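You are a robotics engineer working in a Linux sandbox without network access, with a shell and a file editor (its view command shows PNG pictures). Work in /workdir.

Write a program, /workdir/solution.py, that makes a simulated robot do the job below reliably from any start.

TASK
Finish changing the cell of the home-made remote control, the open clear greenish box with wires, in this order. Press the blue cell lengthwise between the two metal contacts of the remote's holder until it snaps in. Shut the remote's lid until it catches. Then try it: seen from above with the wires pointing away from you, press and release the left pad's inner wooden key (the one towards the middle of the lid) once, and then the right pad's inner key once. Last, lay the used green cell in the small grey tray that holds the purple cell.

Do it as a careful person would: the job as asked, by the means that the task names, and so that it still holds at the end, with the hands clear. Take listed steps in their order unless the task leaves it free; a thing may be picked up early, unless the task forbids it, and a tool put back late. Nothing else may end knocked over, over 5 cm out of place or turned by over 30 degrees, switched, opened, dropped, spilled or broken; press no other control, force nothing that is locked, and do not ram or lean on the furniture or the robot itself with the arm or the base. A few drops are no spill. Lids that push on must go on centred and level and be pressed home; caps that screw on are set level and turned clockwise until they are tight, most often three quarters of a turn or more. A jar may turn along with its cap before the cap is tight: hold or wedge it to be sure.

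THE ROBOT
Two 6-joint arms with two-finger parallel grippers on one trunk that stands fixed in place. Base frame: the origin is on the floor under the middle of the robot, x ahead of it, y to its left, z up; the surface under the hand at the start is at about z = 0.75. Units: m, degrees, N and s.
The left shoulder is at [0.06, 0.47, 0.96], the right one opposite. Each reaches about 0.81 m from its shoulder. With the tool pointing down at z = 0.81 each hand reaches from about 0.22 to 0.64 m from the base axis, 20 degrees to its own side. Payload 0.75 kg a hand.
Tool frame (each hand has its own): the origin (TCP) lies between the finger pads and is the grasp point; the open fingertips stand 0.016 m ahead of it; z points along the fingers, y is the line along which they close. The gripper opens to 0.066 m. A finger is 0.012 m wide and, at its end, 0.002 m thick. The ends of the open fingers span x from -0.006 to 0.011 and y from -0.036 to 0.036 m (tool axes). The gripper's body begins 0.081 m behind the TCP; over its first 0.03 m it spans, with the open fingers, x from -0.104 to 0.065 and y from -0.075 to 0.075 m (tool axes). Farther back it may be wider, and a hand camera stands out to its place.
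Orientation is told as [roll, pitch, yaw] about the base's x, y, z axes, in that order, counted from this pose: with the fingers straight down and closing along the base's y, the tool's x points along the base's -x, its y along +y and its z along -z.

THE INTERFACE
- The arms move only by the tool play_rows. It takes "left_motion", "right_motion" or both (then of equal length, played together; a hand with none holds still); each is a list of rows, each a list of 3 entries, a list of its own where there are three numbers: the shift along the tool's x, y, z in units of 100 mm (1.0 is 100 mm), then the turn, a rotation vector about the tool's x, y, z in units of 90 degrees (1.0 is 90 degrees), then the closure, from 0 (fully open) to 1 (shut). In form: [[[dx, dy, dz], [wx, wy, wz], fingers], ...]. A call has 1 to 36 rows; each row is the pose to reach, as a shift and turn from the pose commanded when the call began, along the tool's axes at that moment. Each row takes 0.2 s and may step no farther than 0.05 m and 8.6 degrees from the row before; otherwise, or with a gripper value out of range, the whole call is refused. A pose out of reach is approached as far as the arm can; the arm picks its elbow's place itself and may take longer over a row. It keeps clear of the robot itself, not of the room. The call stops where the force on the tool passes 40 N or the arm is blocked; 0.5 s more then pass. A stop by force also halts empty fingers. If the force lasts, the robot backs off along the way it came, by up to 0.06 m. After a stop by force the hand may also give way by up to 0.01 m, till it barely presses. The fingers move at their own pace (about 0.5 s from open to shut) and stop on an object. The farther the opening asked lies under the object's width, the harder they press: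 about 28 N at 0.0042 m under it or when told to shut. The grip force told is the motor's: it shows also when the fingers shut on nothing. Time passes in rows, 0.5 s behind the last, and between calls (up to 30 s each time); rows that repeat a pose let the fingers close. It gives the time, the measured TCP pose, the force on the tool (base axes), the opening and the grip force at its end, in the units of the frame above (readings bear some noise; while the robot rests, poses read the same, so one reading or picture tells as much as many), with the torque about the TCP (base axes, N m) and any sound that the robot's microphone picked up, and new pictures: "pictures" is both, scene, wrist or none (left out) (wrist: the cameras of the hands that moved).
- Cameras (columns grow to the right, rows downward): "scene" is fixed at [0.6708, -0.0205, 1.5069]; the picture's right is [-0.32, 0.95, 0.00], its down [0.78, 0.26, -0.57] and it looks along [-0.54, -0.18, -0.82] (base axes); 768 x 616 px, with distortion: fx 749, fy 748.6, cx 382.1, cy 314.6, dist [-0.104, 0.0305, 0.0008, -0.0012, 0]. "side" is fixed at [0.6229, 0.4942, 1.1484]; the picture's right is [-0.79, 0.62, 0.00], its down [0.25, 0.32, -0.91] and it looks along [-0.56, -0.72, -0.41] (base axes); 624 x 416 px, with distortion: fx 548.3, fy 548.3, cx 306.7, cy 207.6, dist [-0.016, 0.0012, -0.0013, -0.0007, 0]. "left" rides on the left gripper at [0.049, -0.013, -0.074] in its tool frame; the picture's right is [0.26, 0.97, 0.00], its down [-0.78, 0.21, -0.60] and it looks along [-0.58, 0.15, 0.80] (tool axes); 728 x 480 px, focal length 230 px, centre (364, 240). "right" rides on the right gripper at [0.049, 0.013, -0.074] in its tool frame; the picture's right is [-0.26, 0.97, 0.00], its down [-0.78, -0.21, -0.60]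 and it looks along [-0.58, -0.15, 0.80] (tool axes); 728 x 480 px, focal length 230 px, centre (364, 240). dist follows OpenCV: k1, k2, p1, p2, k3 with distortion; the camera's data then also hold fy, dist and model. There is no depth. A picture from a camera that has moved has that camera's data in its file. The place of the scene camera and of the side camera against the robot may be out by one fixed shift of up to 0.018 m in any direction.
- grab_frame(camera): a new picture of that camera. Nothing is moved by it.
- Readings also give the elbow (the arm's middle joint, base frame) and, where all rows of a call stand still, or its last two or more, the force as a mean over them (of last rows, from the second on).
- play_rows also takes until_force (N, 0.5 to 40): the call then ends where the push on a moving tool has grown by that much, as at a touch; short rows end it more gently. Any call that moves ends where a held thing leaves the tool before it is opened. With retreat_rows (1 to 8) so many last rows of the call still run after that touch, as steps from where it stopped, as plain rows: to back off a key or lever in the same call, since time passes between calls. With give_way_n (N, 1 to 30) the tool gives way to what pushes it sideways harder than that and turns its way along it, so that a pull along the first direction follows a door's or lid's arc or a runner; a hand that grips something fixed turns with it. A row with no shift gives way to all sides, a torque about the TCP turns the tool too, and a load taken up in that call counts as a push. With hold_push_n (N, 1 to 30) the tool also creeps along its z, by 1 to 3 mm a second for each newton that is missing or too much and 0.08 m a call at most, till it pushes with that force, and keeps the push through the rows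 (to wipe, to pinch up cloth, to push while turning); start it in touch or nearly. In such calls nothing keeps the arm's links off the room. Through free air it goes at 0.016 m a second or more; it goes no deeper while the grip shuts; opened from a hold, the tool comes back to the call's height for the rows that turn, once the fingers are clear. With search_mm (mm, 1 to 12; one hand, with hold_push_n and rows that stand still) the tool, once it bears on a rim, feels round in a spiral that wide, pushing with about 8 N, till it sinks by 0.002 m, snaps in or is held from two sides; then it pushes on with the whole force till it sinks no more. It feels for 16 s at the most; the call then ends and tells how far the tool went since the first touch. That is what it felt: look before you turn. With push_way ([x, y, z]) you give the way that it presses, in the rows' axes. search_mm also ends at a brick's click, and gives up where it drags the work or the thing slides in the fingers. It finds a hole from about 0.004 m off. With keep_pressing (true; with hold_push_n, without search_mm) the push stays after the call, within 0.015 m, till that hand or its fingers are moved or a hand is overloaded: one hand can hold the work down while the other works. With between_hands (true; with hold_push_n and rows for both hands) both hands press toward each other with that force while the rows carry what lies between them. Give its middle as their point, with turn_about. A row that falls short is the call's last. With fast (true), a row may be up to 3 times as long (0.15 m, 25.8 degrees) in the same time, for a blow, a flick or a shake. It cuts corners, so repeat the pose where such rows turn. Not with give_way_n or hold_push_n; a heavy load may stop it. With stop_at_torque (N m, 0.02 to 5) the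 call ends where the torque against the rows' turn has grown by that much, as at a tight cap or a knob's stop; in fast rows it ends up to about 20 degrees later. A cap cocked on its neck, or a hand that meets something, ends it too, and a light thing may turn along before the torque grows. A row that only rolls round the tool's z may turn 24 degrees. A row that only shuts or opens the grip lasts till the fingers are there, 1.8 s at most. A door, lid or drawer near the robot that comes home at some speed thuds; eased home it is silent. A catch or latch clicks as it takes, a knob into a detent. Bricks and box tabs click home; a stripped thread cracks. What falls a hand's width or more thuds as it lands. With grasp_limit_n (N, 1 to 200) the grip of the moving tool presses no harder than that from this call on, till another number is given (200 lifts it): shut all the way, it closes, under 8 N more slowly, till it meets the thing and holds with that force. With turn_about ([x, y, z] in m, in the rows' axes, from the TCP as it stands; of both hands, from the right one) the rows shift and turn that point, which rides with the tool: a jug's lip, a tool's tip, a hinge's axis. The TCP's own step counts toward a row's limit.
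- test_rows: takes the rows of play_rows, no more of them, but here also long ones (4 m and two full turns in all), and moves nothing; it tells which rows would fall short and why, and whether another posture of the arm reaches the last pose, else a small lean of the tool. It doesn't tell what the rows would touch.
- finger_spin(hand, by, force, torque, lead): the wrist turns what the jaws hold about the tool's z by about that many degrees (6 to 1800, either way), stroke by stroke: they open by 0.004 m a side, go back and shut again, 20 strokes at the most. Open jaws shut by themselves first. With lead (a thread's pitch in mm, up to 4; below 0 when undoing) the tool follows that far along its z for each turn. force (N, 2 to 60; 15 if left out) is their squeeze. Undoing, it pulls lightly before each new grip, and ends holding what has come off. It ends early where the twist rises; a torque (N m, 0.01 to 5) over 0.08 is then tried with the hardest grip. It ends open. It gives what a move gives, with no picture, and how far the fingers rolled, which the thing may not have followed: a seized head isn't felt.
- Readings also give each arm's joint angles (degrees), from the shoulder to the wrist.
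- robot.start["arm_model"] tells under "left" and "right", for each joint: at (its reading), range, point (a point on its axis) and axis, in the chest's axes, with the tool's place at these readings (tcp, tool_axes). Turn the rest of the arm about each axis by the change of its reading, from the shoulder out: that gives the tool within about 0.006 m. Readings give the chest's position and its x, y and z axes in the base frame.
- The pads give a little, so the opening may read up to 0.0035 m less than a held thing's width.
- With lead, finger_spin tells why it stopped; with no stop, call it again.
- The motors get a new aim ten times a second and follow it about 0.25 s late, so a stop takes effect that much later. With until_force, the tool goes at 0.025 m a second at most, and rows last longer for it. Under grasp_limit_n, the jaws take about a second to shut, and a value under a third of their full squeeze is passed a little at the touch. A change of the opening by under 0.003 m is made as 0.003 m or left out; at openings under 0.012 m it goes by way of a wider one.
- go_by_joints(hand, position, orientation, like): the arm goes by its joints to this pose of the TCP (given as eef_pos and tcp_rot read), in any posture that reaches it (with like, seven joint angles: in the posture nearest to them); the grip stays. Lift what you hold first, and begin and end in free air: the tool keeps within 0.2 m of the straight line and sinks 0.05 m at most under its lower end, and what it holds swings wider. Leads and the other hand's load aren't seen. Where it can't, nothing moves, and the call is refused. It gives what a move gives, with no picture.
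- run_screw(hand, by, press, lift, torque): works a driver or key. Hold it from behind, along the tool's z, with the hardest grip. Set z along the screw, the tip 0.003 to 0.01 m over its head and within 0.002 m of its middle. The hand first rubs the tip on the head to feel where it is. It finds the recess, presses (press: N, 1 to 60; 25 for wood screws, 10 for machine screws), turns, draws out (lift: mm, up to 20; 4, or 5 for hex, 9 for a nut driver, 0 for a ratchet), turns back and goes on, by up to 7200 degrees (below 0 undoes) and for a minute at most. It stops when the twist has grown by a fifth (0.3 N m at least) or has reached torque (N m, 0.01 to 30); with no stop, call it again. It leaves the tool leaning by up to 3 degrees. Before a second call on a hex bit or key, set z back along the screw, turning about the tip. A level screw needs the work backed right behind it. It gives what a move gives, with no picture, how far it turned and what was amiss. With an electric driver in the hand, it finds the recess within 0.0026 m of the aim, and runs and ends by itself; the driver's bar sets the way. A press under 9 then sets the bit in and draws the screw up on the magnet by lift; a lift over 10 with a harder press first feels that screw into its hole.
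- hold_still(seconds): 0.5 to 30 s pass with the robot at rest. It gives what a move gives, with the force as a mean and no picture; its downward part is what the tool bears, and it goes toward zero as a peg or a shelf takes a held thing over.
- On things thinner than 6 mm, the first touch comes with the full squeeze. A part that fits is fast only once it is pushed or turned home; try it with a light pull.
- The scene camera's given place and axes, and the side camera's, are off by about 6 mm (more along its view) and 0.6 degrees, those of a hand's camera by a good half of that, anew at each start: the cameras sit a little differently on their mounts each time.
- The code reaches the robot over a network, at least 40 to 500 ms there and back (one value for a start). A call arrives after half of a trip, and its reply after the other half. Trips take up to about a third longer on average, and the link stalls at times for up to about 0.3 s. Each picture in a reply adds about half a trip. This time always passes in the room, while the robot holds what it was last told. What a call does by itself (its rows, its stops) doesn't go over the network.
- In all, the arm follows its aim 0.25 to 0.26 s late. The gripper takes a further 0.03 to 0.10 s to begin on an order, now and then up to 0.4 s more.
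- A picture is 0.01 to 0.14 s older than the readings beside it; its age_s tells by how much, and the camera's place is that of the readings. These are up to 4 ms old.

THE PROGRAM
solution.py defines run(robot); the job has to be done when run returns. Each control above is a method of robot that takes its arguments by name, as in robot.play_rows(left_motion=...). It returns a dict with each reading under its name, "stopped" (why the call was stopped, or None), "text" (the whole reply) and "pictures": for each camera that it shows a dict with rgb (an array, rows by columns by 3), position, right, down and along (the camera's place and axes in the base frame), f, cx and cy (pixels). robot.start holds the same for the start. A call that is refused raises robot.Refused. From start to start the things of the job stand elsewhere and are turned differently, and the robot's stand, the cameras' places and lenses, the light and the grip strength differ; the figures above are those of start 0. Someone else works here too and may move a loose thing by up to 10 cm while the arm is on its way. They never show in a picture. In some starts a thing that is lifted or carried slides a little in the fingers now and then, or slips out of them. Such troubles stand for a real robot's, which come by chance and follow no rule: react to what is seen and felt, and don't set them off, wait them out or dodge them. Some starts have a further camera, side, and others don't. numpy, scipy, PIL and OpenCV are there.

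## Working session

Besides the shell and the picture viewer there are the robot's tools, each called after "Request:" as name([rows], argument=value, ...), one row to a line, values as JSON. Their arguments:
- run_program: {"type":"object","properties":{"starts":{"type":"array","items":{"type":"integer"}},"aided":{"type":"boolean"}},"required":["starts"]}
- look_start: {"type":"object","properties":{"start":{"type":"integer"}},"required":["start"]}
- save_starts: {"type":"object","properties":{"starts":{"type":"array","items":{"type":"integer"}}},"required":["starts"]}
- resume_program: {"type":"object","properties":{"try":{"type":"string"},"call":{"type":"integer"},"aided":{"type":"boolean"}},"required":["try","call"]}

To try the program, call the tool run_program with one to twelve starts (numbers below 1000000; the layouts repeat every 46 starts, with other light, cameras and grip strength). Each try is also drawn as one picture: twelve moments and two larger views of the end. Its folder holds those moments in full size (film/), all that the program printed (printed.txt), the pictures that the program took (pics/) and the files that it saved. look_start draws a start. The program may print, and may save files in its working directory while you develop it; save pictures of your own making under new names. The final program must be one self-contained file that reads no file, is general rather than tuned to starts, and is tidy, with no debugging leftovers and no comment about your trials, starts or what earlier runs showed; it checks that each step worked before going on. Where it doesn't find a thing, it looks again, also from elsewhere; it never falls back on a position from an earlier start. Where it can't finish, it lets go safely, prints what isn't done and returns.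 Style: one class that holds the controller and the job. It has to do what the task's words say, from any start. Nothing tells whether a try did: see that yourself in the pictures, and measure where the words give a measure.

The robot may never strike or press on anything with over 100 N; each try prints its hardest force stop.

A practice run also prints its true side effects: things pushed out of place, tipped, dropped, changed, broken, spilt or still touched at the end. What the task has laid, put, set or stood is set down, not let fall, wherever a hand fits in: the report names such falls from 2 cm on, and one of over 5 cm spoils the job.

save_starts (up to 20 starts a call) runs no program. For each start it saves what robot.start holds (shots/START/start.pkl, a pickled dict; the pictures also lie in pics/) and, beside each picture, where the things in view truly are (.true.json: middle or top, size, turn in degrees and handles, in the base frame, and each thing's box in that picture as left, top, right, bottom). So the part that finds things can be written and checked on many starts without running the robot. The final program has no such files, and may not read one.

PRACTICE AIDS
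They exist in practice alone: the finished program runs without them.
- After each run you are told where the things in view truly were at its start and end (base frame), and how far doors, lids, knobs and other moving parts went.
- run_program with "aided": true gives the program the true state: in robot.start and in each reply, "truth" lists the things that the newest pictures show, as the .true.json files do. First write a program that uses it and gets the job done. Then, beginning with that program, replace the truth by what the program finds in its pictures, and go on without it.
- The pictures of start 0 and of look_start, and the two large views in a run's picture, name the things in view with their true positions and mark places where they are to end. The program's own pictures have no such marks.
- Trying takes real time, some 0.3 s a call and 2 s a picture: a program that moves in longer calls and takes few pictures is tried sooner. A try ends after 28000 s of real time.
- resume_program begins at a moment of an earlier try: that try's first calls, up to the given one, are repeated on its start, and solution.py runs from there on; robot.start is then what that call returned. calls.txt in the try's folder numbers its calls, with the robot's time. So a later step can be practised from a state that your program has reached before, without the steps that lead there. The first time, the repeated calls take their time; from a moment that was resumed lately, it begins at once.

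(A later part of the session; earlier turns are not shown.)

```bash
cd /workdir; cat src/38_models.py src/40_arm.py src/50_plan.py src/10_geometry.py
```

```text
KEY, LID_EDGE, LID_HAZE, BLUE = (210, 176, 124), (160, 162, 140), (94, 94, 72), (35, 96, 190)
KEYS = ((-24, -13.4, -4.2, 14), (17.4, 27, -2.1, 15), (-40.7, -23.3, 13.8, 24.7), (26.8, 43.7, 15.4, 25.2),
        (-40.8, -23.9, -12.8, -2.7), (26.1, 42.1, -12.2, -2.8), (-52.1, -41.5, -1, 14.4), (43.1, 52.6, -2.6, 14.4))
LID_PARTS = parts_of([(*key, 24, 24.6, KEY, None) for key in KEYS], [
    (0.7, LID_EDGE, rim_of(-49.2, 47.3, -37.1, 32.9, 19.3)), (0.6, LID_EDGE, rim_of(-45.9, 47.3, -33.7, 29.8, 19.9)),
    *[(0.7, LID_EDGE, [(x, -35, 20), (x, 31.5, 20)]) for x in (-16.2, -13.4, 16.3)]])
CELL_PARTS = parts_of([], [(11.6, BLUE, [(-23.9, -22.3, 10.4), (22.7, -22.3, 10.4)])])

TRAY_RIM, TRAY_WALL, TRAY_FLOOR = (153, 163, 166), (76, 81, 85), (116, 125, 126)
PURPLE, PRINT, PURPLE_AT = (140, 92, 195), (199, 181, 220), mm(0, 24.5, 11.2)
TRAY = model_of(
    box_corners(-46, 46, -41, 41, 0, 14),
    parts_of([(-41.7, 41.7, -37.8, 37.8, 0, 2.6, TRAY_WALL, None), (-38, 38, -26.8, 26.8, 0, 2.9, TRAY_FLOOR, None)],
             [*[(2.7, TRAY_RIM, [(-37.2, y, 7.7), (37.2, y, 7.7)]) for y in (-11.3, 11.3)],
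              (12.8, PURPLE, [(-22.8, 24.5, 11.2), (21.7, 24.5, 11.2)])]),
    parts_of([], [(2.5, TRAY_RIM, rim_of(-40.5, 40.5, -35.6, 35.6, 13, 9.3)),
                  *[(1.9, PRINT, [(-14.6, y, 15.5), (15.4, y, 15.5)]) for y in (22.7, 28)]]))

HINGE, SEAT, CATCH = mm(0, -37.7, 14), mm(0.2, -22.2, 9), mm(2, 26, 20)
INNER_KEYS = {'left': mm(-17.7, 5, 24.5), 'right': mm(21.2, 6.5, 24.5)}
LID_OPEN, LID_AJAR, LID_DEPTH, LID_THICKNESS, RAIL_TOP = np.radians(121), 1.0, 0.0707, 0.006, 0.0113

# The ridges that no lead may cross, the point from which a lead is drawn away, and the height and gap at which it is pinched.
CLEARINGS = {
    'remote': SimpleNamespace(
        ridges=[mm((x, y, 14), (to_x, to_y, 14)) for x, y, to_x, to_y in (
            (-48.7, -34, -48.7, 30), (-46, 32, -8, 32), (10, 32, 45, 32), (47.3, 30, 47.3, -34))],
        source=mm(0, -15, 14), inward=0.012, height=0.0155, gap=0.062),
    'tray': SimpleNamespace(
        ridges=[mm((-27, y, 8), (27, y, 8)) for y in (-11.3, 11.3)], source=mm(0, 0, 8), inward=0, height=0.01, gap=0.025)}

# Where a cell is laid: its places, the heights above them at which the hand looks again, how far it keeps from
# the lid while it is high, how near it has to come, and how far the fingers open.
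BERTHS = {
    'remote': SimpleNamespace(
        places=[rigid(SEAT + mm(3.5, 0, 9.5), (0, -0.125, 0))], lifts=mm(23, 13, 5, 0), lead=mm(0, 20, 0),
        tolerance=mm(2, 1.6, 1.6), gap=0.019),
    'tray': SimpleNamespace(
        places=[rigid(mm(0, -0.5, 12), (0, 0, yaw)) for yaw in (0, np.pi)], lifts=mm(28, 14, 0), lead=0,
        tolerance=mm(5, 2.5, 3), gap=0.018)}
EASE_WAY = SEAT + mm((-3.5, 0, 8.7), (-9.5, 0, 5.5))


def on_holder(cell):
    """Whether a cell (remote's frame) can be pressed home; with its minus end on top of the contact it would wedge."""
    return cell[0, 0] > 0.96 and cell[2, 0] > -0.14 and all(np.abs(cell[:3, 3] - SEAT) < mm(7, 4, 13))


def leads_over(view, place, ridges):
    """Points where a lead lies across these pale ridges of a thing; it shows as a dark or coloured gap in them."""
    gaps, lines = [], [np.linspace(a, b, int(norm(b - a) / 0.0005)) for a, b in ridges]
    for points in lines:
        across = np.outer(mm(-0.8, -0.4, 0, 0.4, 0.8), np.cross((0, 0, 1), unit(points[-1] - points[0])))
        pixels = project(view, carry(inv(view.pose) @ place, points[:, None] + across))
        pale = uniform_filter1d(sample(view.rgb[..., :2].min(2), pixels).max(1), 5)
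        gaps.append(np.c_[points, pale][sample(view.free, pixels).min(1) > 0.99])
    gaps = np.vstack(gaps)
    return gaps[gaps[:, 3] < 0.52 * np.median(gaps[:, 3]), :3]


def lid_pose(angle):
    """Takes points of the shut lid to where they are when it is open by angle."""
    return turned(np.eye(4), (angle, 0, 0), HINGE)


def lid_point(angle, radius, out):
    """A point between the two pads, so far from the hinge and so far out from the lid's underside."""
    return carry(lid_pose(angle), HINGE + (CATCH[0], radius, out))


def remote_model(lid):
    """The remote with its lid open by this angle; once that is nearly shut, the cell is in its holder."""
    hull, layers = box_corners(-51, 49.5, -40, 35, 0, 14), [BOX_PARTS]
    if lid < LID_AJAR:
        hull = np.vstack([hull, carry(lid_pose(lid), box_corners(-53, 53, -6, 28, 26, 27))])
        layers = [(*BOX_PARTS[:2], 0.6 * BOX_PARTS[2] + 0.4 * np.array(LID_HAZE)), CELL_PARTS]
    return model_of(hull, *layers, (carry(lid_pose(lid), LID_PARTS[0]), *LID_PARTS[1:]))


# ---------------------------------------------------------------- arms

HANDS = ('left', 'right')
DOWN = np.diag([-1.0, 1.0, -1.0])
WRIST_TO_TOOL = np.array([[0, 0, 1.0], [0, 1, 0], [-1, 0, 0]])
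MOST_STRETCH, PRESS_STRETCH, MOST_ROLL = 0.982, 0.972, 2.95
STIFFNESS, SHOULDER = np.array([250.0, 246.0, 700.0, 115.0, 115.0, 115.0]), np.eye(6)[1]


def tool_pose(position, angles):
    pose = rigid(position)
    pose[:3, :3] = Rotation.from_euler('xyz', angles, degrees=True).as_matrix() @ DOWN
    return pose


def wrist_of(arm, pose):
    return pose[:3, 3] - arm.hand * pose[:3, 2] - arm.shoulder


def stretch(arm, pose):
    return norm(wrist_of(arm, pose)) / (arm.upper + arm.fore)


def joints_of(arm, pose):
    """Waist, shoulder, elbow and the three wrist angles for a tool pose."""
    x, y, z = wrist_of(arm, pose)
    bend = np.arccos(np.clip((x * x + y * y + z * z - arm.upper ** 2 - arm.fore ** 2) / (2 * arm.upper * arm.fore), -1, 1))
    waist = np.arctan2(y, x)
    pitch = np.arctan2(-z, np.hypot(x, y)) - np.arctan2(arm.fore * np.sin(bend), arm.upper + arm.fore * np.cos(bend))
    w = (rigid(turn=(0, 0, waist)) @ rigid(turn=(0, pitch + bend, 0)))[:3, :3].T @ pose[:3, :3] @ WRIST_TO_TOOL.T
    return np.array([waist, pitch, bend, np.arctan2(w[1, 0], -w[2, 0]), np.arccos(w[0, 0]), np.arctan2(w[0, 1], w[0, 2])])


def pose_of(arm, q):
    pose = rigid(arm.shoulder, (0, 0, q[0])) @ rigid(turn=(0, q[1], 0)) @ rigid((arm.upper, 0, 0), (0, q[2], 0))
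    pose = pose @ rigid((arm.fore, 0, 0), (q[3], 0, 0)) @ rigid(turn=(0, q[4], 0)) @ rigid((arm.hand, 0, 0), (q[5], 0, 0))
    pose[:3, :3] = pose[:3, :3] @ WRIST_TO_TOOL
    return pose


def give_of(arm, q, force):
    """How far the joints must be commanded past q for the fingertips to push with this force."""
    tip = carry(pose_of(arm, q), TIP)
    jacobian = np.array([carry(pose_of(arm, q + 1e-5 * step), TIP) - tip for step in np.eye(6)]) / 1e-5
    return jacobian @ force / STIFFNESS


def leaned(arm, pose, most=MOST_STRETCH, least=0.0, about=TIP):
    """The pose, leaned about a point of the tool till the arm's stretch lies between least and most."""
    about = carry(pose, about)
    for _ in range(14):
        excess = stretch(arm, pose) - np.clip(stretch(arm, pose), least, most)
        if abs(excess) < 1e-6:
            break
        pose = turned(pose, np.clip(3 * excess, -0.08, 0.08) * unit(np.cross(pose[:3, 2], wrist_of(arm, pose))), about)
    return pose


def reachable(arm, pose):
    """The pose, leaned and rolled back as far as the arm needs."""
    pose = leaned(arm, pose)
    roll = joints_of(arm, pose)[5]
    return pose @ rigid(turn=(0, 0, np.clip(roll, -MOST_ROLL, MOST_ROLL) - roll))


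def tip_at(point, across, along=(0, 0, -1)):
    """The tool pose with its fingertips at point, pointing along, and with its camera on the side across."""
    return frame(point, along, across) @ rigid(-TIP)


def way_between(arm, start, goal, pace):
    """Poses along the straight way, with the wrist's roll kept inside its range."""
    roll = joints_of(arm, start)[5], joints_of(arm, goal)[5]
    count = int(max(norm(goal[:3, 3] - start[:3, 3]) / pace, abs(roll[1] - roll[0]) / 0.11,
                    norm(rotvec(inv(start) @ goal)) / 0.11)) + 1
    most = max(MOST_STRETCH, stretch(arm, start), stretch(arm, goal)) + 1e-6
    poses = []
    for share in np.arange(1, count + 1) / count:
        between = start + share * (goal - start)
        pose = leaned(arm, frame(between[:3, 3], between[:3, 2], (-1, 0, 0)), most)
        poses.append(pose @ rigid(turn=(0, 0, roll[0] + share * (roll[1] - roll[0]) - joints_of(arm, pose)[5])))
    return poses


def way_through(arm, start, goals, pace):
    poses = [start]
    for goal in goals:
        poses += way_between(arm, poses[-1], goal, pace)
    return poses[1:]


def joint_way(arm, start, end, pace):
    """Poses on the way from one set of joint angles to another."""
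    count = int(max(norm(pose_of(arm, end)[:3, 3] - pose_of(arm, start)[:3, 3]) / pace, np.abs(end - start).max() / 0.1)) + 1
    return [pose_of(arm, start + share * (end - start)) for share in np.arange(1, count + 1) / count]


def fine_way(arm, start, goal, span, pace, slack=0.002):
    """A short way that ends with the shoulder going down, since the hand rests firmly only then; slack is a rise left out.

    The elbow's friction would throw the hand off, so the tool leans a little instead, if the stretch is near span already.
    """
    span = stretch(arm, start) if abs(span - stretch(arm, start)) < 0.012 else span
    start, end = joints_of(arm, start), joints_of(arm, leaned(arm, goal, span, span))
    if end[1] > start[1] - slack:
        return joint_way(arm, start, np.where(SHOULDER, np.maximum(start, end), end), pace)
    return joint_way(arm, start, end - 0.014 * SHOULDER, pace) + joint_way(arm, end - 0.014 * SHOULDER, end, pace / 2)


def aims_for(arm, poses):
    """Joint commands that take the tool through the poses, each joint led by the lag that it shows in its direction.

    Also gives how far each joint has gone since it last turned back.
    """
    q = joints_of(arm, arm.at)
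    lag = q - joints_of(arm, arm.aim)
    travel, aims = np.zeros(6), []
    for pose in poses:
        step = joints_of(arm, pose) - q
        wanted = np.where(np.abs(step) > 6e-4, np.where(step > 0, *arm.lag), lag)
        if abs(wanted[1] - lag[1]) > 0.015:
            aims.append(q - wanted)
        travel = np.where(travel * step > 0, travel + step, step)
        q, lag = q + step, wanted
        aims.append(q - lag)
    return aims, travel


# ---------------------------------------------------------------- room for the hand, and ways to hold a cell

def lattice(xs, ys, zs):
    return np.stack(np.meshgrid(xs, ys, zs), -1).reshape(-1, 3) / 1000


OPEN_GAP, PICK_GAP, PRESS_GAP = 0.066, 0.023, 0.006
HOVER, CARRY_HEIGHT, GRIP_DEPTH = 0.105, 0.038, 0.0048
GRIPPER = [ConvexHull(corners).equations for corners in (
    *(mm(*hull) for hull in FINGER_HULLS), box_corners(-104, 65, -15, 64, -140, -81), box_corners(25, 75, -15, 27, -95, -55))]
CARRIED = ConvexHull(box_corners(-30, 40, -15, 1, 4, 20)).equations
PLATFORM = lattice([200], np.arange(-400, 401, 12), [800, 830])
BOX_POINTS = np.vstack([lattice(np.linspace(-49, 48, 14), [-3, 9, 21, 33], [15]), lattice([-49, 48], [-37, -29, -21, -12], [14])])
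LID_POINTS = np.vstack([lattice(np.linspace(-49, 48, 14), np.linspace(-30, 33, 9), [14, 20]),
                        *(lattice(key[:2], key[2:], [26]) for key in KEYS)])
GRIPS = [rigid((offset, 0, 0), (0, pitch, 0)) @ tip_at((0, 0, -GRIP_DEPTH), (side, 0, 0))
         for side in (1, -1) for offset in mm(0, -10, 10) for pitch in np.radians(range(-24, 25, 4))]
ROLLS = np.radians(range(-30, 31, 5))


def clearance(pose, gap, obstacles, hulls=GRIPPER):
    """About the least distance between the hand and the points."""
    points = (obstacles - pose[:3, 3]) @ pose[:3, :3]
    points[:, 1] = np.abs(points[:, 1]) - gap / 2
    return min((points @ hull[:, :3].T + hull[:, 3]).max(1).min() for hull in hulls)


def strain(arm, pose):
    """Nothing for a pose well within the arm's range, and about one where it nears the end of its length or roll."""
    return (max(0, stretch(arm, pose) - 0.96) / 0.014) ** 2 + (max(0, abs(joints_of(arm, pose)[5]) - 2.6) / 0.15) ** 2


def holding(place, grip, roll):
    """The tool's pose for a grip on a cell at place, with the hand rolled about the cell."""
    return place @ rigid(turn=(roll, 0, 0)) @ grip


def easiest_roll(arm, place, grip, gap, obstacles):
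    """How awkward a grip on a cell at place is at its best, and the roll for that."""
    best = (np.inf, 0.0)
    for roll in sorted(ROLLS, key=abs):
        pose = holding(place, grip, roll)
        cost = (roll / 0.3) ** 2 + (grip[0, 2] / 0.4) ** 2 + (carry(grip, TIP)[0] / 0.02) ** 2
        cost += strain(arm, pose) if cost < best[0] else 0
        cost += (max(0, 0.009 - clearance(pose, gap, obstacles)) / 0.005) ** 2 if cost < best[0] else 0
        best = min(best, (cost, roll))
    return best


def fingertips(pose, gap):
    return carry(pose, np.vstack([finger_points(FINGER_HULLS[0][:4], gap, side) for side in (1, -1)]))


def detours(start, end, centre):
    """Ways from start to end, all as complex numbers, that keep at a distance from centre."""
    start, end = start - centre, end - centre
    turn = np.angle(end / start)
    for sweep in (turn, turn - np.sign(turn) * 2 * np.pi):
        for radius in (0.1, 0.13):
            first, last = (np.arccos(min(1, radius / abs(point))) for point in (start, end))
            angles = np.arange(max(first, 0.45), abs(sweep) - last, 0.45)
            arc = np.minimum(radius, abs(start) * (1 + 0.6 * angles)) * np.exp(1j * (np.angle(start) + np.sign(sweep) * angles))
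            yield centre + np.r_[start, arc, end]


def route(arm, goal, gap, obstacles, lid):
    """Goals that lead to goal clear of the obstacles: straight, round the point lid or, last of all, over it."""
    straight = way_between(arm, arm.at, goal, 0.003)
    ways = [[]] + [[rigid((0, 0, lift)) @ straight[int(share * len(straight))] for share in (0.1, 0.9)] for lift in (0.04, 0.09)]
    for spots in detours(*(complex(*point[:2]) for point in (arm.at[:3, 3], goal[:3, 3], lid))):
        lengths = np.cumsum(np.abs(np.diff(spots)))
        poses = [straight[int(length / (lengths[-1] + 1e-6) * len(straight))] for length in lengths[:-1]]
        ways.append([rigid((spot.real - pose[0, 3], spot.imag - pose[1, 3], 0)) @ pose for spot, pose in zip(spots[1:], poses)])

    def cost(goals):
        poses = np.array(way_through(arm, arm.at, goals, 0.012))
        room = np.array([clearance(pose, gap, obstacles, GRIPPER + [CARRIED] * bool(arm.held)) for pose in poses])
        climb = poses[:, 2, 3].max() - max(arm.at[2, 3], goal[2, 3])
        tight = (np.maximum(0, 0.022 - room) / 0.01) ** 2 + (np.maximum(0, 0.004 - room) / 0.002) ** 2
        lean = norm(poses[:, :2, 2], axis=1).max()
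        return tight.sum() + 0.06 * len(poses) + (lean / 0.35) ** 4 + climb * (400 if arm.held else 40)

    return min(([leaned(arm, pose) for pose in way] + [goal] for way in ways), key=cost)


from colorsys import rgb_to_hsv
from itertools import cycle, islice
from types import SimpleNamespace

import cv2
import numpy as np
from scipy.ndimage import map_coordinates, uniform_filter1d
from scipy.spatial import ConvexHull, cKDTree
from scipy.spatial.transform import Rotation

inv = np.linalg.inv
norm = np.linalg.norm

TABLE = 0.75
WORK_AREA = ((0.17, 0.78), (-0.42, 0.42))


# ---------------------------------------------------------------- poses (4x4, metres, radians)

def rigid(shift=(0, 0, 0), turn=(0, 0, 0)):
    """A pose from a shift and a rotation vector."""
    pose = np.eye(4)
    pose[:3, :3] = cv2.Rodrigues(np.array(turn, float))[0]
    pose[:3, 3] = shift
    return pose


def frame(origin, z, x):
    """The pose with this z axis whose x axis lies nearest to x."""
    pose = rigid(origin)
    y = unit(np.cross(z, x))
    pose[:3, :3] = np.array([np.cross(y, unit(z)), y, unit(z)]).T
    return pose


def carry(pose, points):
    return np.asarray(points, float) @ pose[:3, :3].T + pose[:3, 3]


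def rotvec(pose):
    return Rotation.from_matrix(pose[:3, :3]).as_rotvec()


def unit(vector):
    return np.asarray(vector, float) / (norm(vector, axis=-1, keepdims=True) + 1e-12)


def turned(pose, turn, about):
    """The pose turned by a rotation vector about a point, both in the outer frame."""
    return rigid(about, turn) @ rigid(-np.asarray(about)) @ pose


def mm(*values):
    return np.array(values, float) / 1000
```

```bash
cd /workdir; cat dbg.py x1.py x2.py res.py lg.py show.py ed.py s4.py
```

```text
import pickle,sys,time,traceback,os
np.set_printoptions(precision=1,suppress=True,linewidth=200)
class Dbg(CellChange):
    def __init__(self,robot):
        self.pics=[]; self.calls=[]; self.truth={}; self.f=open('log.txt','w'); self.stack=[]; self.t=0; self.t0=time.time(); self.moving='blue'
        super().__init__(robot); self.note(robot.start)
    @property
    def tag(self): return self.stack[-1] if self.stack else ''
    def say(self,*a): print(*a,file=self.f,flush=True)
    def note(self,reply):
        for t in reply.get('truth') or []:
            n=t['name']
            if n=='lithium cell':
                c=np.array(t['centre']); known={k:norm(c-self.truth[k]['centre']) for k in ('blue','green','purple') if k in self.truth}
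                n=next((k for k,d in known.items() if d<0.003),None)
                if n is None and 'purple' not in self.truth and t['tilt']>5 and c[1]>0.03 and abs(t['yaw']+89)<3 and c[2]<0.765: n='purple'
                if n is None: n='blue' if ('blue' not in self.truth and t['yaw']==-90) else 'green' if 'green' not in self.truth else self.moving
            if 'centre' in t: self.truth[n]=t
    def read(self,reply):
        super().read(reply); self.t=reply['t']
        self.calls.append(dict(tag=self.tag,t=reply['t'],arms={a.name:(a.at,getattr(a,'aim',None),a.opening) for a in self.arms},r={k:v for k,v in reply.items() if k not in('pictures','truth','arm_model')}))
        extra=[k for k in reply if not k.startswith(('left_','right_','chest','arm_model')) and k not in('t','stopped','text','pictures','truth') and 'joints allow' not in k]
        if reply.get('stopped') or extra: self.say('  !!',reply['t'],reply.get('stopped'),{k:reply[k] for k in extra})
        return reply
    def grab(self,camera):
        reply=self.robot.grab_frame(camera=camera); self.note(reply); v=view_of(reply['pictures'][camera])
        if reply.get('heard'): self.say('  !! heard at grab',reply['heard'])
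        v.cam=camera; v.tag=self.tag; v.truth=dict(self.truth); v.n=len(self.pics); v.found={}; v.lid=self.lid; v.loaded=self.loaded; v.known=dict(self.places); v.t=self.t
        for a in self.arms:
            if a.name==camera: v.mount=a.mount; v.opening=a.opening; v.held=a.held and dict(vars(a.held))
        self.pics.append(v); return v
    def follow(self,arm,goals,*a,**k):
        super().follow(arm,goals,*a,**k); g=goals[-1]; e=(arm.at[:3,3]-g[:3,3])*1e3
        if norm(e)>3 or VERBOSE or self.tag in('put','ease'): self.say('     move',arm.name,self.t,len(goals),'err',e,'str %.3f'%stretch(arm,g),'lean %.0f'%np.degrees(np.arccos(-g[2,2])))
    def true_of(self,name):
        t=self.truth.get({'remote':'remote control','tray':'cell tray'}.get(name,name))
        if t is None: return None
        return rigid(t['centre'] if name in HUES else [*t['centre'][:2],t['foot_top_z'][0]],[0,0,np.radians(t['yaw'])])
    def find(self,view,name):
        known=self.places.get(name); t0=time.time(); del SCORES[:]; ok=super().find(view,name); o=f'   {view.n} {view.cam} {name} {SCORES[:1]+SCORES[1:][-1:]} {time.time()-t0:.1f}s'
        if not ok: self.say(o,'NOT FOUND'); return ok
        P=view.found[name]=self.places[name]; T=self.true_of(name)
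        if known is not None: o+=f' d{(P[:3,3]-known[:3,3])*1e3}'
        else: o+=f' at{P[:3,3]*1e3}'
        if T is not None and (known is None or norm(P[:3,3]-T[:3,3])>.025): o+=f' vs true{(P[:3,3]-T[:3,3])*1e3}'
        if hasattr(view,'tool'):
            o+=f' tip{carry(inv(P)@view.tool,TIP)*1e3}'
            h=next(a.held for a in self.arms if a.name==view.cam)
            if h and name not in HUES:
                C=inv(P)@view.tool@h.cell; o+=f' cell{C[:3,3]*1e3} {C[1:3,0]*57.3}'
                if T is not None and h.colour in self.truth: o+=f" true{carry(inv(T),self.truth[h.colour]['centre'])*1e3}"
        if name=='remote' and T is not None and 'remote control lid' in self.truth: o+=f" lid {self.truth['remote control lid']['now']:.0f} rc {np.round(T[:2,3]*1e3).astype(int)} {self.truth['remote control']['yaw']:.0f}"
        self.say(o); return ok
    def check_grip(self,arm,view):
        self.moving=arm.held.colour; del SCORES[:]; super().check_grip(arm,view); c=view.inhand=arm.held.cell
        if VERBOSE or len(SCORES)>1 or self.tag=='pick': self.say('     held',view.n,SCORES,arm.opening,(c[:3,3]-TIP)*1e3,'%.1f'%(c[2,0]*57.3),'taken',(arm.held.taken[:3,3]-TIP)*1e3,'%.1f'%(arm.held.taken[2,0]*57.3))
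    def cell_in(self,arm,colour,name):
        C=super().cell_in(arm,colour,name); T=self.true_of(name)
        self.say('   cell_in',C[:3,3]*1e3,C[:3,0]*57.3,*(('true',carry(inv(T),self.truth[colour]['centre'])*1e3,self.truth[colour]['tilt']) if T is not None and colour in self.truth else ())); return C
    def measure_cell(self,arm):
        C=super().measure_cell(arm); self.say('   measured',SCORES[-1],C[:3,3]*1e3,C[:3,0]*57.3); return C
    def push(self,arm,contact,force):
        h=super().push(arm,contact,force); self.say('   push',force,repr(h),'lean %.0f'%np.degrees(np.arccos(-contact[2,2]))); return h
    def pick(self,colour,costs):
        i,k=np.unravel_index(costs.argmin(),costs.shape); g=GRIPS[k]; self.moving=colour
        c,r=easiest_roll(self.arms[i],self.places[colour],g,PICK_GAP,self.obstacles())
        self.say('   plan',HANDS[i],'total %.1f here %.1f'%(costs.min(),c),'side',np.sign(g[0,0]),'off %.0f pitch %.0f roll %.0f'%(carry(g,TIP)[0]*1e3,g[0,2]*57.3,r*57.3))
        return super().pick(colour,costs)
    def attempt(self,step):
        def logged():
            try: return step()
            except Exception as e:
                self.say('SETBACK',self.t,repr(e))
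                if not isinstance(e,RuntimeError): self.say(traceback.format_exc())
                raise
        return super().attempt(logged)
    def save(self):
        for v in self.pics: v.rgb=cv2.imencode('.png',v.rgb.astype(np.uint8))[1]; v.free=cv2.imencode('.png',v.free.astype(np.uint8))[1]
        pickle.dump(dict(pics=self.pics,calls=self.calls,arms=self.arms),open('log.pkl','wb'))
VERBOSE=False
SCORES=[]
def _spy(f):
    def g(*a,**k):
        r=f(*a,**k); SCORES.append(round(float(r[1]),2)); return r
    return g
align,search,fit_cell=_spy(align),_spy(search),_spy(fit_cell)
def _wrap(name):
    inner=getattr(Dbg,name)
    def method(self,*a,**k):
        self.stack.append(name); self.say(' '*(len(self.stack)-1)+name,*[x if isinstance(x,(str,int,float)) else x.name for x in a if isinstance(x,(str,int,float,SimpleNamespace))],'t=%.0f/%.0f'%(self.t,time.time()-self.t0))
        try: return inner(self,*a,**k)
        finally: self.stack.pop()
    setattr(Dbg,name,method)
for _n in 'pull_lead uncover_cell calibrate survey inspect find_plus_end pick put set_down press_cell raise_lid swing_lid press try_key recover'.split(): _wrap(_n)
_gl=groove_lead
def groove_lead(view,cell):
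    r=_gl(view,cell); J.say('     groove',view.n,'axis',cell[:2,0],'%.2f'%r); return r
def run(robot):
    global J
    J=Dbg(robot)
    try: main(J) if 'main' in globals() else J.run()
    finally: J.say('END',J.t,round(time.time()-J.t0),len(J.pics)); J.save()
_ease=Dbg.ease_in
def ease_in(self,arm):
    self.stack.append('ease'); r=_ease(self,arm); self.stack.pop(); self.say('   EASE',r); return r
Dbg.ease_in=ease_in
_lo=leads_over
def leads_over(*a):
    r=_lo(*a)
    if len(r): J.say('   LEADS',len(r),r.min(0)[:2]*1e3,r.max(0)[:2]*1e3)
    return r
def scenario(robot,t):
    J=resumed(robot,'013_start1',False); arm=J.hand; arm.lag=np.radians([[-0.15, 0.4, 0.4, -0.3, -0.2, -0.1], [0.15, 2.9, 0.6, 0.3, 0.2, 0.1]]); J.look(arm); R=J.places['remote']; obst=J.obstacles()
    cell=arm.held.cell; berth=BERTHS['remote']
    cost,roll=easiest_roll(arm,R@berth.places[0],inv(cell),berth.gap,obst)
    goal=leaned(arm,R@rigid(berth.lead)@holding(berth.places[0]@berth.way[0],rigid((0,0,.023))@inv(cell),roll),about=cell[:3,3])
    goals=route(arm,goal,.0125,obst,GRIPPER+[CARRIED]); poses=way_through(arm,arm.at,goals,.018)
    aims=[pose_of(arm,q) for q in aims_for(arm,poses)[0]]
    for k in aims: print(carry(inv(R)@k,TIP)*1e3,end=' ')
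    for k in (0,16):
        J.play(arm,aims[k:k+16]); v=J.grab('scene')
        print(k,carry(inv(R)@arm.aim,TIP)*1e3,carry(inv(R)@arm.at,TIP)*1e3,J.truth['remote control lid']['now'],carry(inv(R),J.truth['blue']['centre'])*1e3)

def resumed(robot,run,loaded,lid=LID_OPEN):
    """controller for a resumed try: camera mounts and lags from the earlier run's log"""
    global J
    now=robot.start; s=int(run.split('start')[-1]); L=pickle.load(open(f'/workdir/runs/{run}/log.pkl','rb'))
    fake=SimpleNamespace(start=pickle.load(open(f'/workdir/shots/{s}/start.pkl','rb')))
    J=Dbg(fake); J.robot=robot; J.read(now); J.loaded=loaded; J.lid=lid
    v=[v for v in L['pics'] if v.t<=now['t']+.01][-1]; J.places={**v.known,**v.found}; J.truth=dict(v.truth)
    for a,b in zip(J.arms,L['arms']):
        a.mount,a.lag=b.mount,b.lag; a.closure=1-a.opening/OPEN_GAP; a.parked=abs(a.at[1,3])>.4
        if v.cam==a.name and v.held: a.held=SimpleNamespace(**v.held); a.closure=1
        J.take_over(a)
    J.hand=next((a for a in J.arms if a.name==v.cam),None)
    return J
def run(robot):
    t=round(robot.start['t'])
    try: scenario(robot,t)
    finally: J.say('END',J.t); J.save()
import sys,glob,re
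# short digest of logs: python lg.py 010 [pattern]
pat=re.compile(sys.argv[2] if len(sys.argv)>2 else r'SETBACK|END|groove|measured|push|plan|NOT FOUND|!!.*(force|block|reach|thud|left)|Error')
for d in sorted(glob.glob(f'runs/{sys.argv[1]}*')):
    print('==',d[5:]); out=[l.strip()[:130] for l in open(d+'/log.txt') if pat.search(l)]
    print(' ; '.join(re.sub(r'\s+',' ',l) for l in out[:45]))
from lib import *
import pickle,sys,glob
from sheet import sheet
np.set_printoptions(precision=1,suppress=True,linewidth=200)
def load(run):
    L=pickle.load(open((glob.glob(f'runs/{run}/log.pkl') or glob.glob(f'runs/{run}*/log.pkl'))[0],'rb'))
    for v in L['pics']:
        if v.rgb.ndim<3: v.rgb=cv2.imdecode(v.rgb,-1); v.free=cv2.imdecode(v.free,-1)
        v.rgb=v.rgb.astype(np.float32); v.free=v.free.astype(np.float32)
    return L
def pic(v,crop=None,k=2,cell=True,pts=None):
    x0,y0,x1,y1=crop or (0,0,*v.rgb.shape[1::-1]); x0=max(x0,0); y0=max(y0,0)
    im=cv2.resize(np.ascontiguousarray(v.rgb[y0:y1,x0:x1,::-1]).astype(np.uint8),None,fx=k,fy=k,interpolation=cv2.INTER_CUBIC)
    P=[]
    if cell:
        for C in [c for n,c in getattr(v,'found',{}).items() if n in HUES]+([v.tool@v.inhand] if hasattr(v,'inhand') else []): P+=list(cell_outline(v,inv(v.pose)@C)[0])
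        for n,T in getattr(v,'found',{}).items():
            if n not in HUES: P+=list(project(v,carry(inv(v.pose)@T,mm(*rim_of(-49.4,47.9,-36.9,32.6,14)) if n=='remote' else mm(*rim_of(-42,42,-37,37,14)))))
    if pts is not None: P+=list(project(v,carry(inv(v.pose),pts)))
    for p in P:
        ok=sample(v.free,p[None])[0]>.99
        cv2.circle(im,tuple(((p-[x0,y0]+.5)*k-.5).round().astype(int).tolist()),1,(0,255,255) if ok else (0,0,255),-1)
    cv2.putText(im,f'{v.n} {v.tag}',(3,14),0,.5,(255,255,255),1)
    return im
if __name__=='__main__':
    P=load(sys.argv[1])['pics']; ns=[int(a) for a in sys.argv[2:]]
    sheet([pic(P[n],(130,40,600,400) if P[n].cam in HANDS else None,1.1 if P[n].cam in HANDS else .66) for n in ns],'v/a.png',min(3,len(ns)))
def sub(path,old,new,count=1):
    s=open('/workdir/'+path).read(); assert s.count(old)>=1,(path,old[:60]); assert count!=1 or s.count(old)==1,('many',old[:60]); open('/workdir/'+path,'w').write(s.replace(old,new))
def between(path,a,b,new):
    s=open('/workdir/'+path).read(); i=s.index(a); j=s.index(b,i+1) if b else len(s); open('/workdir/'+path,'w').write(s[:i]+new+s[j:])
from show import *
import json,glob
from geo import truth
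def things(s):
    T={}
    for f in glob.glob(f'shots/{s}/pics/*.true.json'):
        d=json.load(open(f)); d=d if isinstance(d,list) else d.get('things',d)
        for t in d:
            n=t['name']
            if n=='lithium cell': n='purple' if t['centre'][2]>.759 and t['centre'][1]>0.03 and abs(t['yaw']+89)<3 else 'blue' if t['yaw']==-90 and t['centre'][1]<0 else 'green'
            if 'centre' in t: T[n]=t
    return T
def ctl(s):
    J=CellChange(SimpleNamespace(start=pickle.load(open(f'shots/{s}/start.pkl','rb')))); T=things(s)
    for n,k in (('remote','remote control'),('tray','cell tray'),('blue','blue'),('green','green')):
        if k in T: t=T[k]; J.places[n]=rigid(t['centre'] if n in HUES else [*t['centre'][:2],t['foot_top_z'][0]],[0,0,np.radians(t['yaw'])])
    if 'blue' not in J.places and 'tray' in J.places: J.places['blue']=rigid(J.places['tray'][:3,3]*(1,1,0)+(-.04,-.27,.757),(0,0,-np.pi/2))
    return J
if __name__=='__main__':
  for s in (0,5,7,9,10,11,13,14,19,21,22,25,29,30,33,34,36,38):
    J=ctl(s); P=J.places
    if 'blue' not in P: print(s,'no blue'); continue
    here=J.awkwardness([P['blue']],PICK_GAP); there=J.awkwardness([P['remote']@p for p in BERTHS['remote'].places],.019)
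    J.lid=0; g=J.awkwardness([P['green']],PICK_GAP).min() if 'green' in P else -1
    print(s,'blue in R',carry(inv(P['remote']),P['blue'][:3,3])[:2].__mul__(1e3).round(),'here %.1f there %.1f both %.1f green %.1f'%(here.min(),there.min(),(here+there).min(),g),end=' | ' if s%2==0 else '\n')
```

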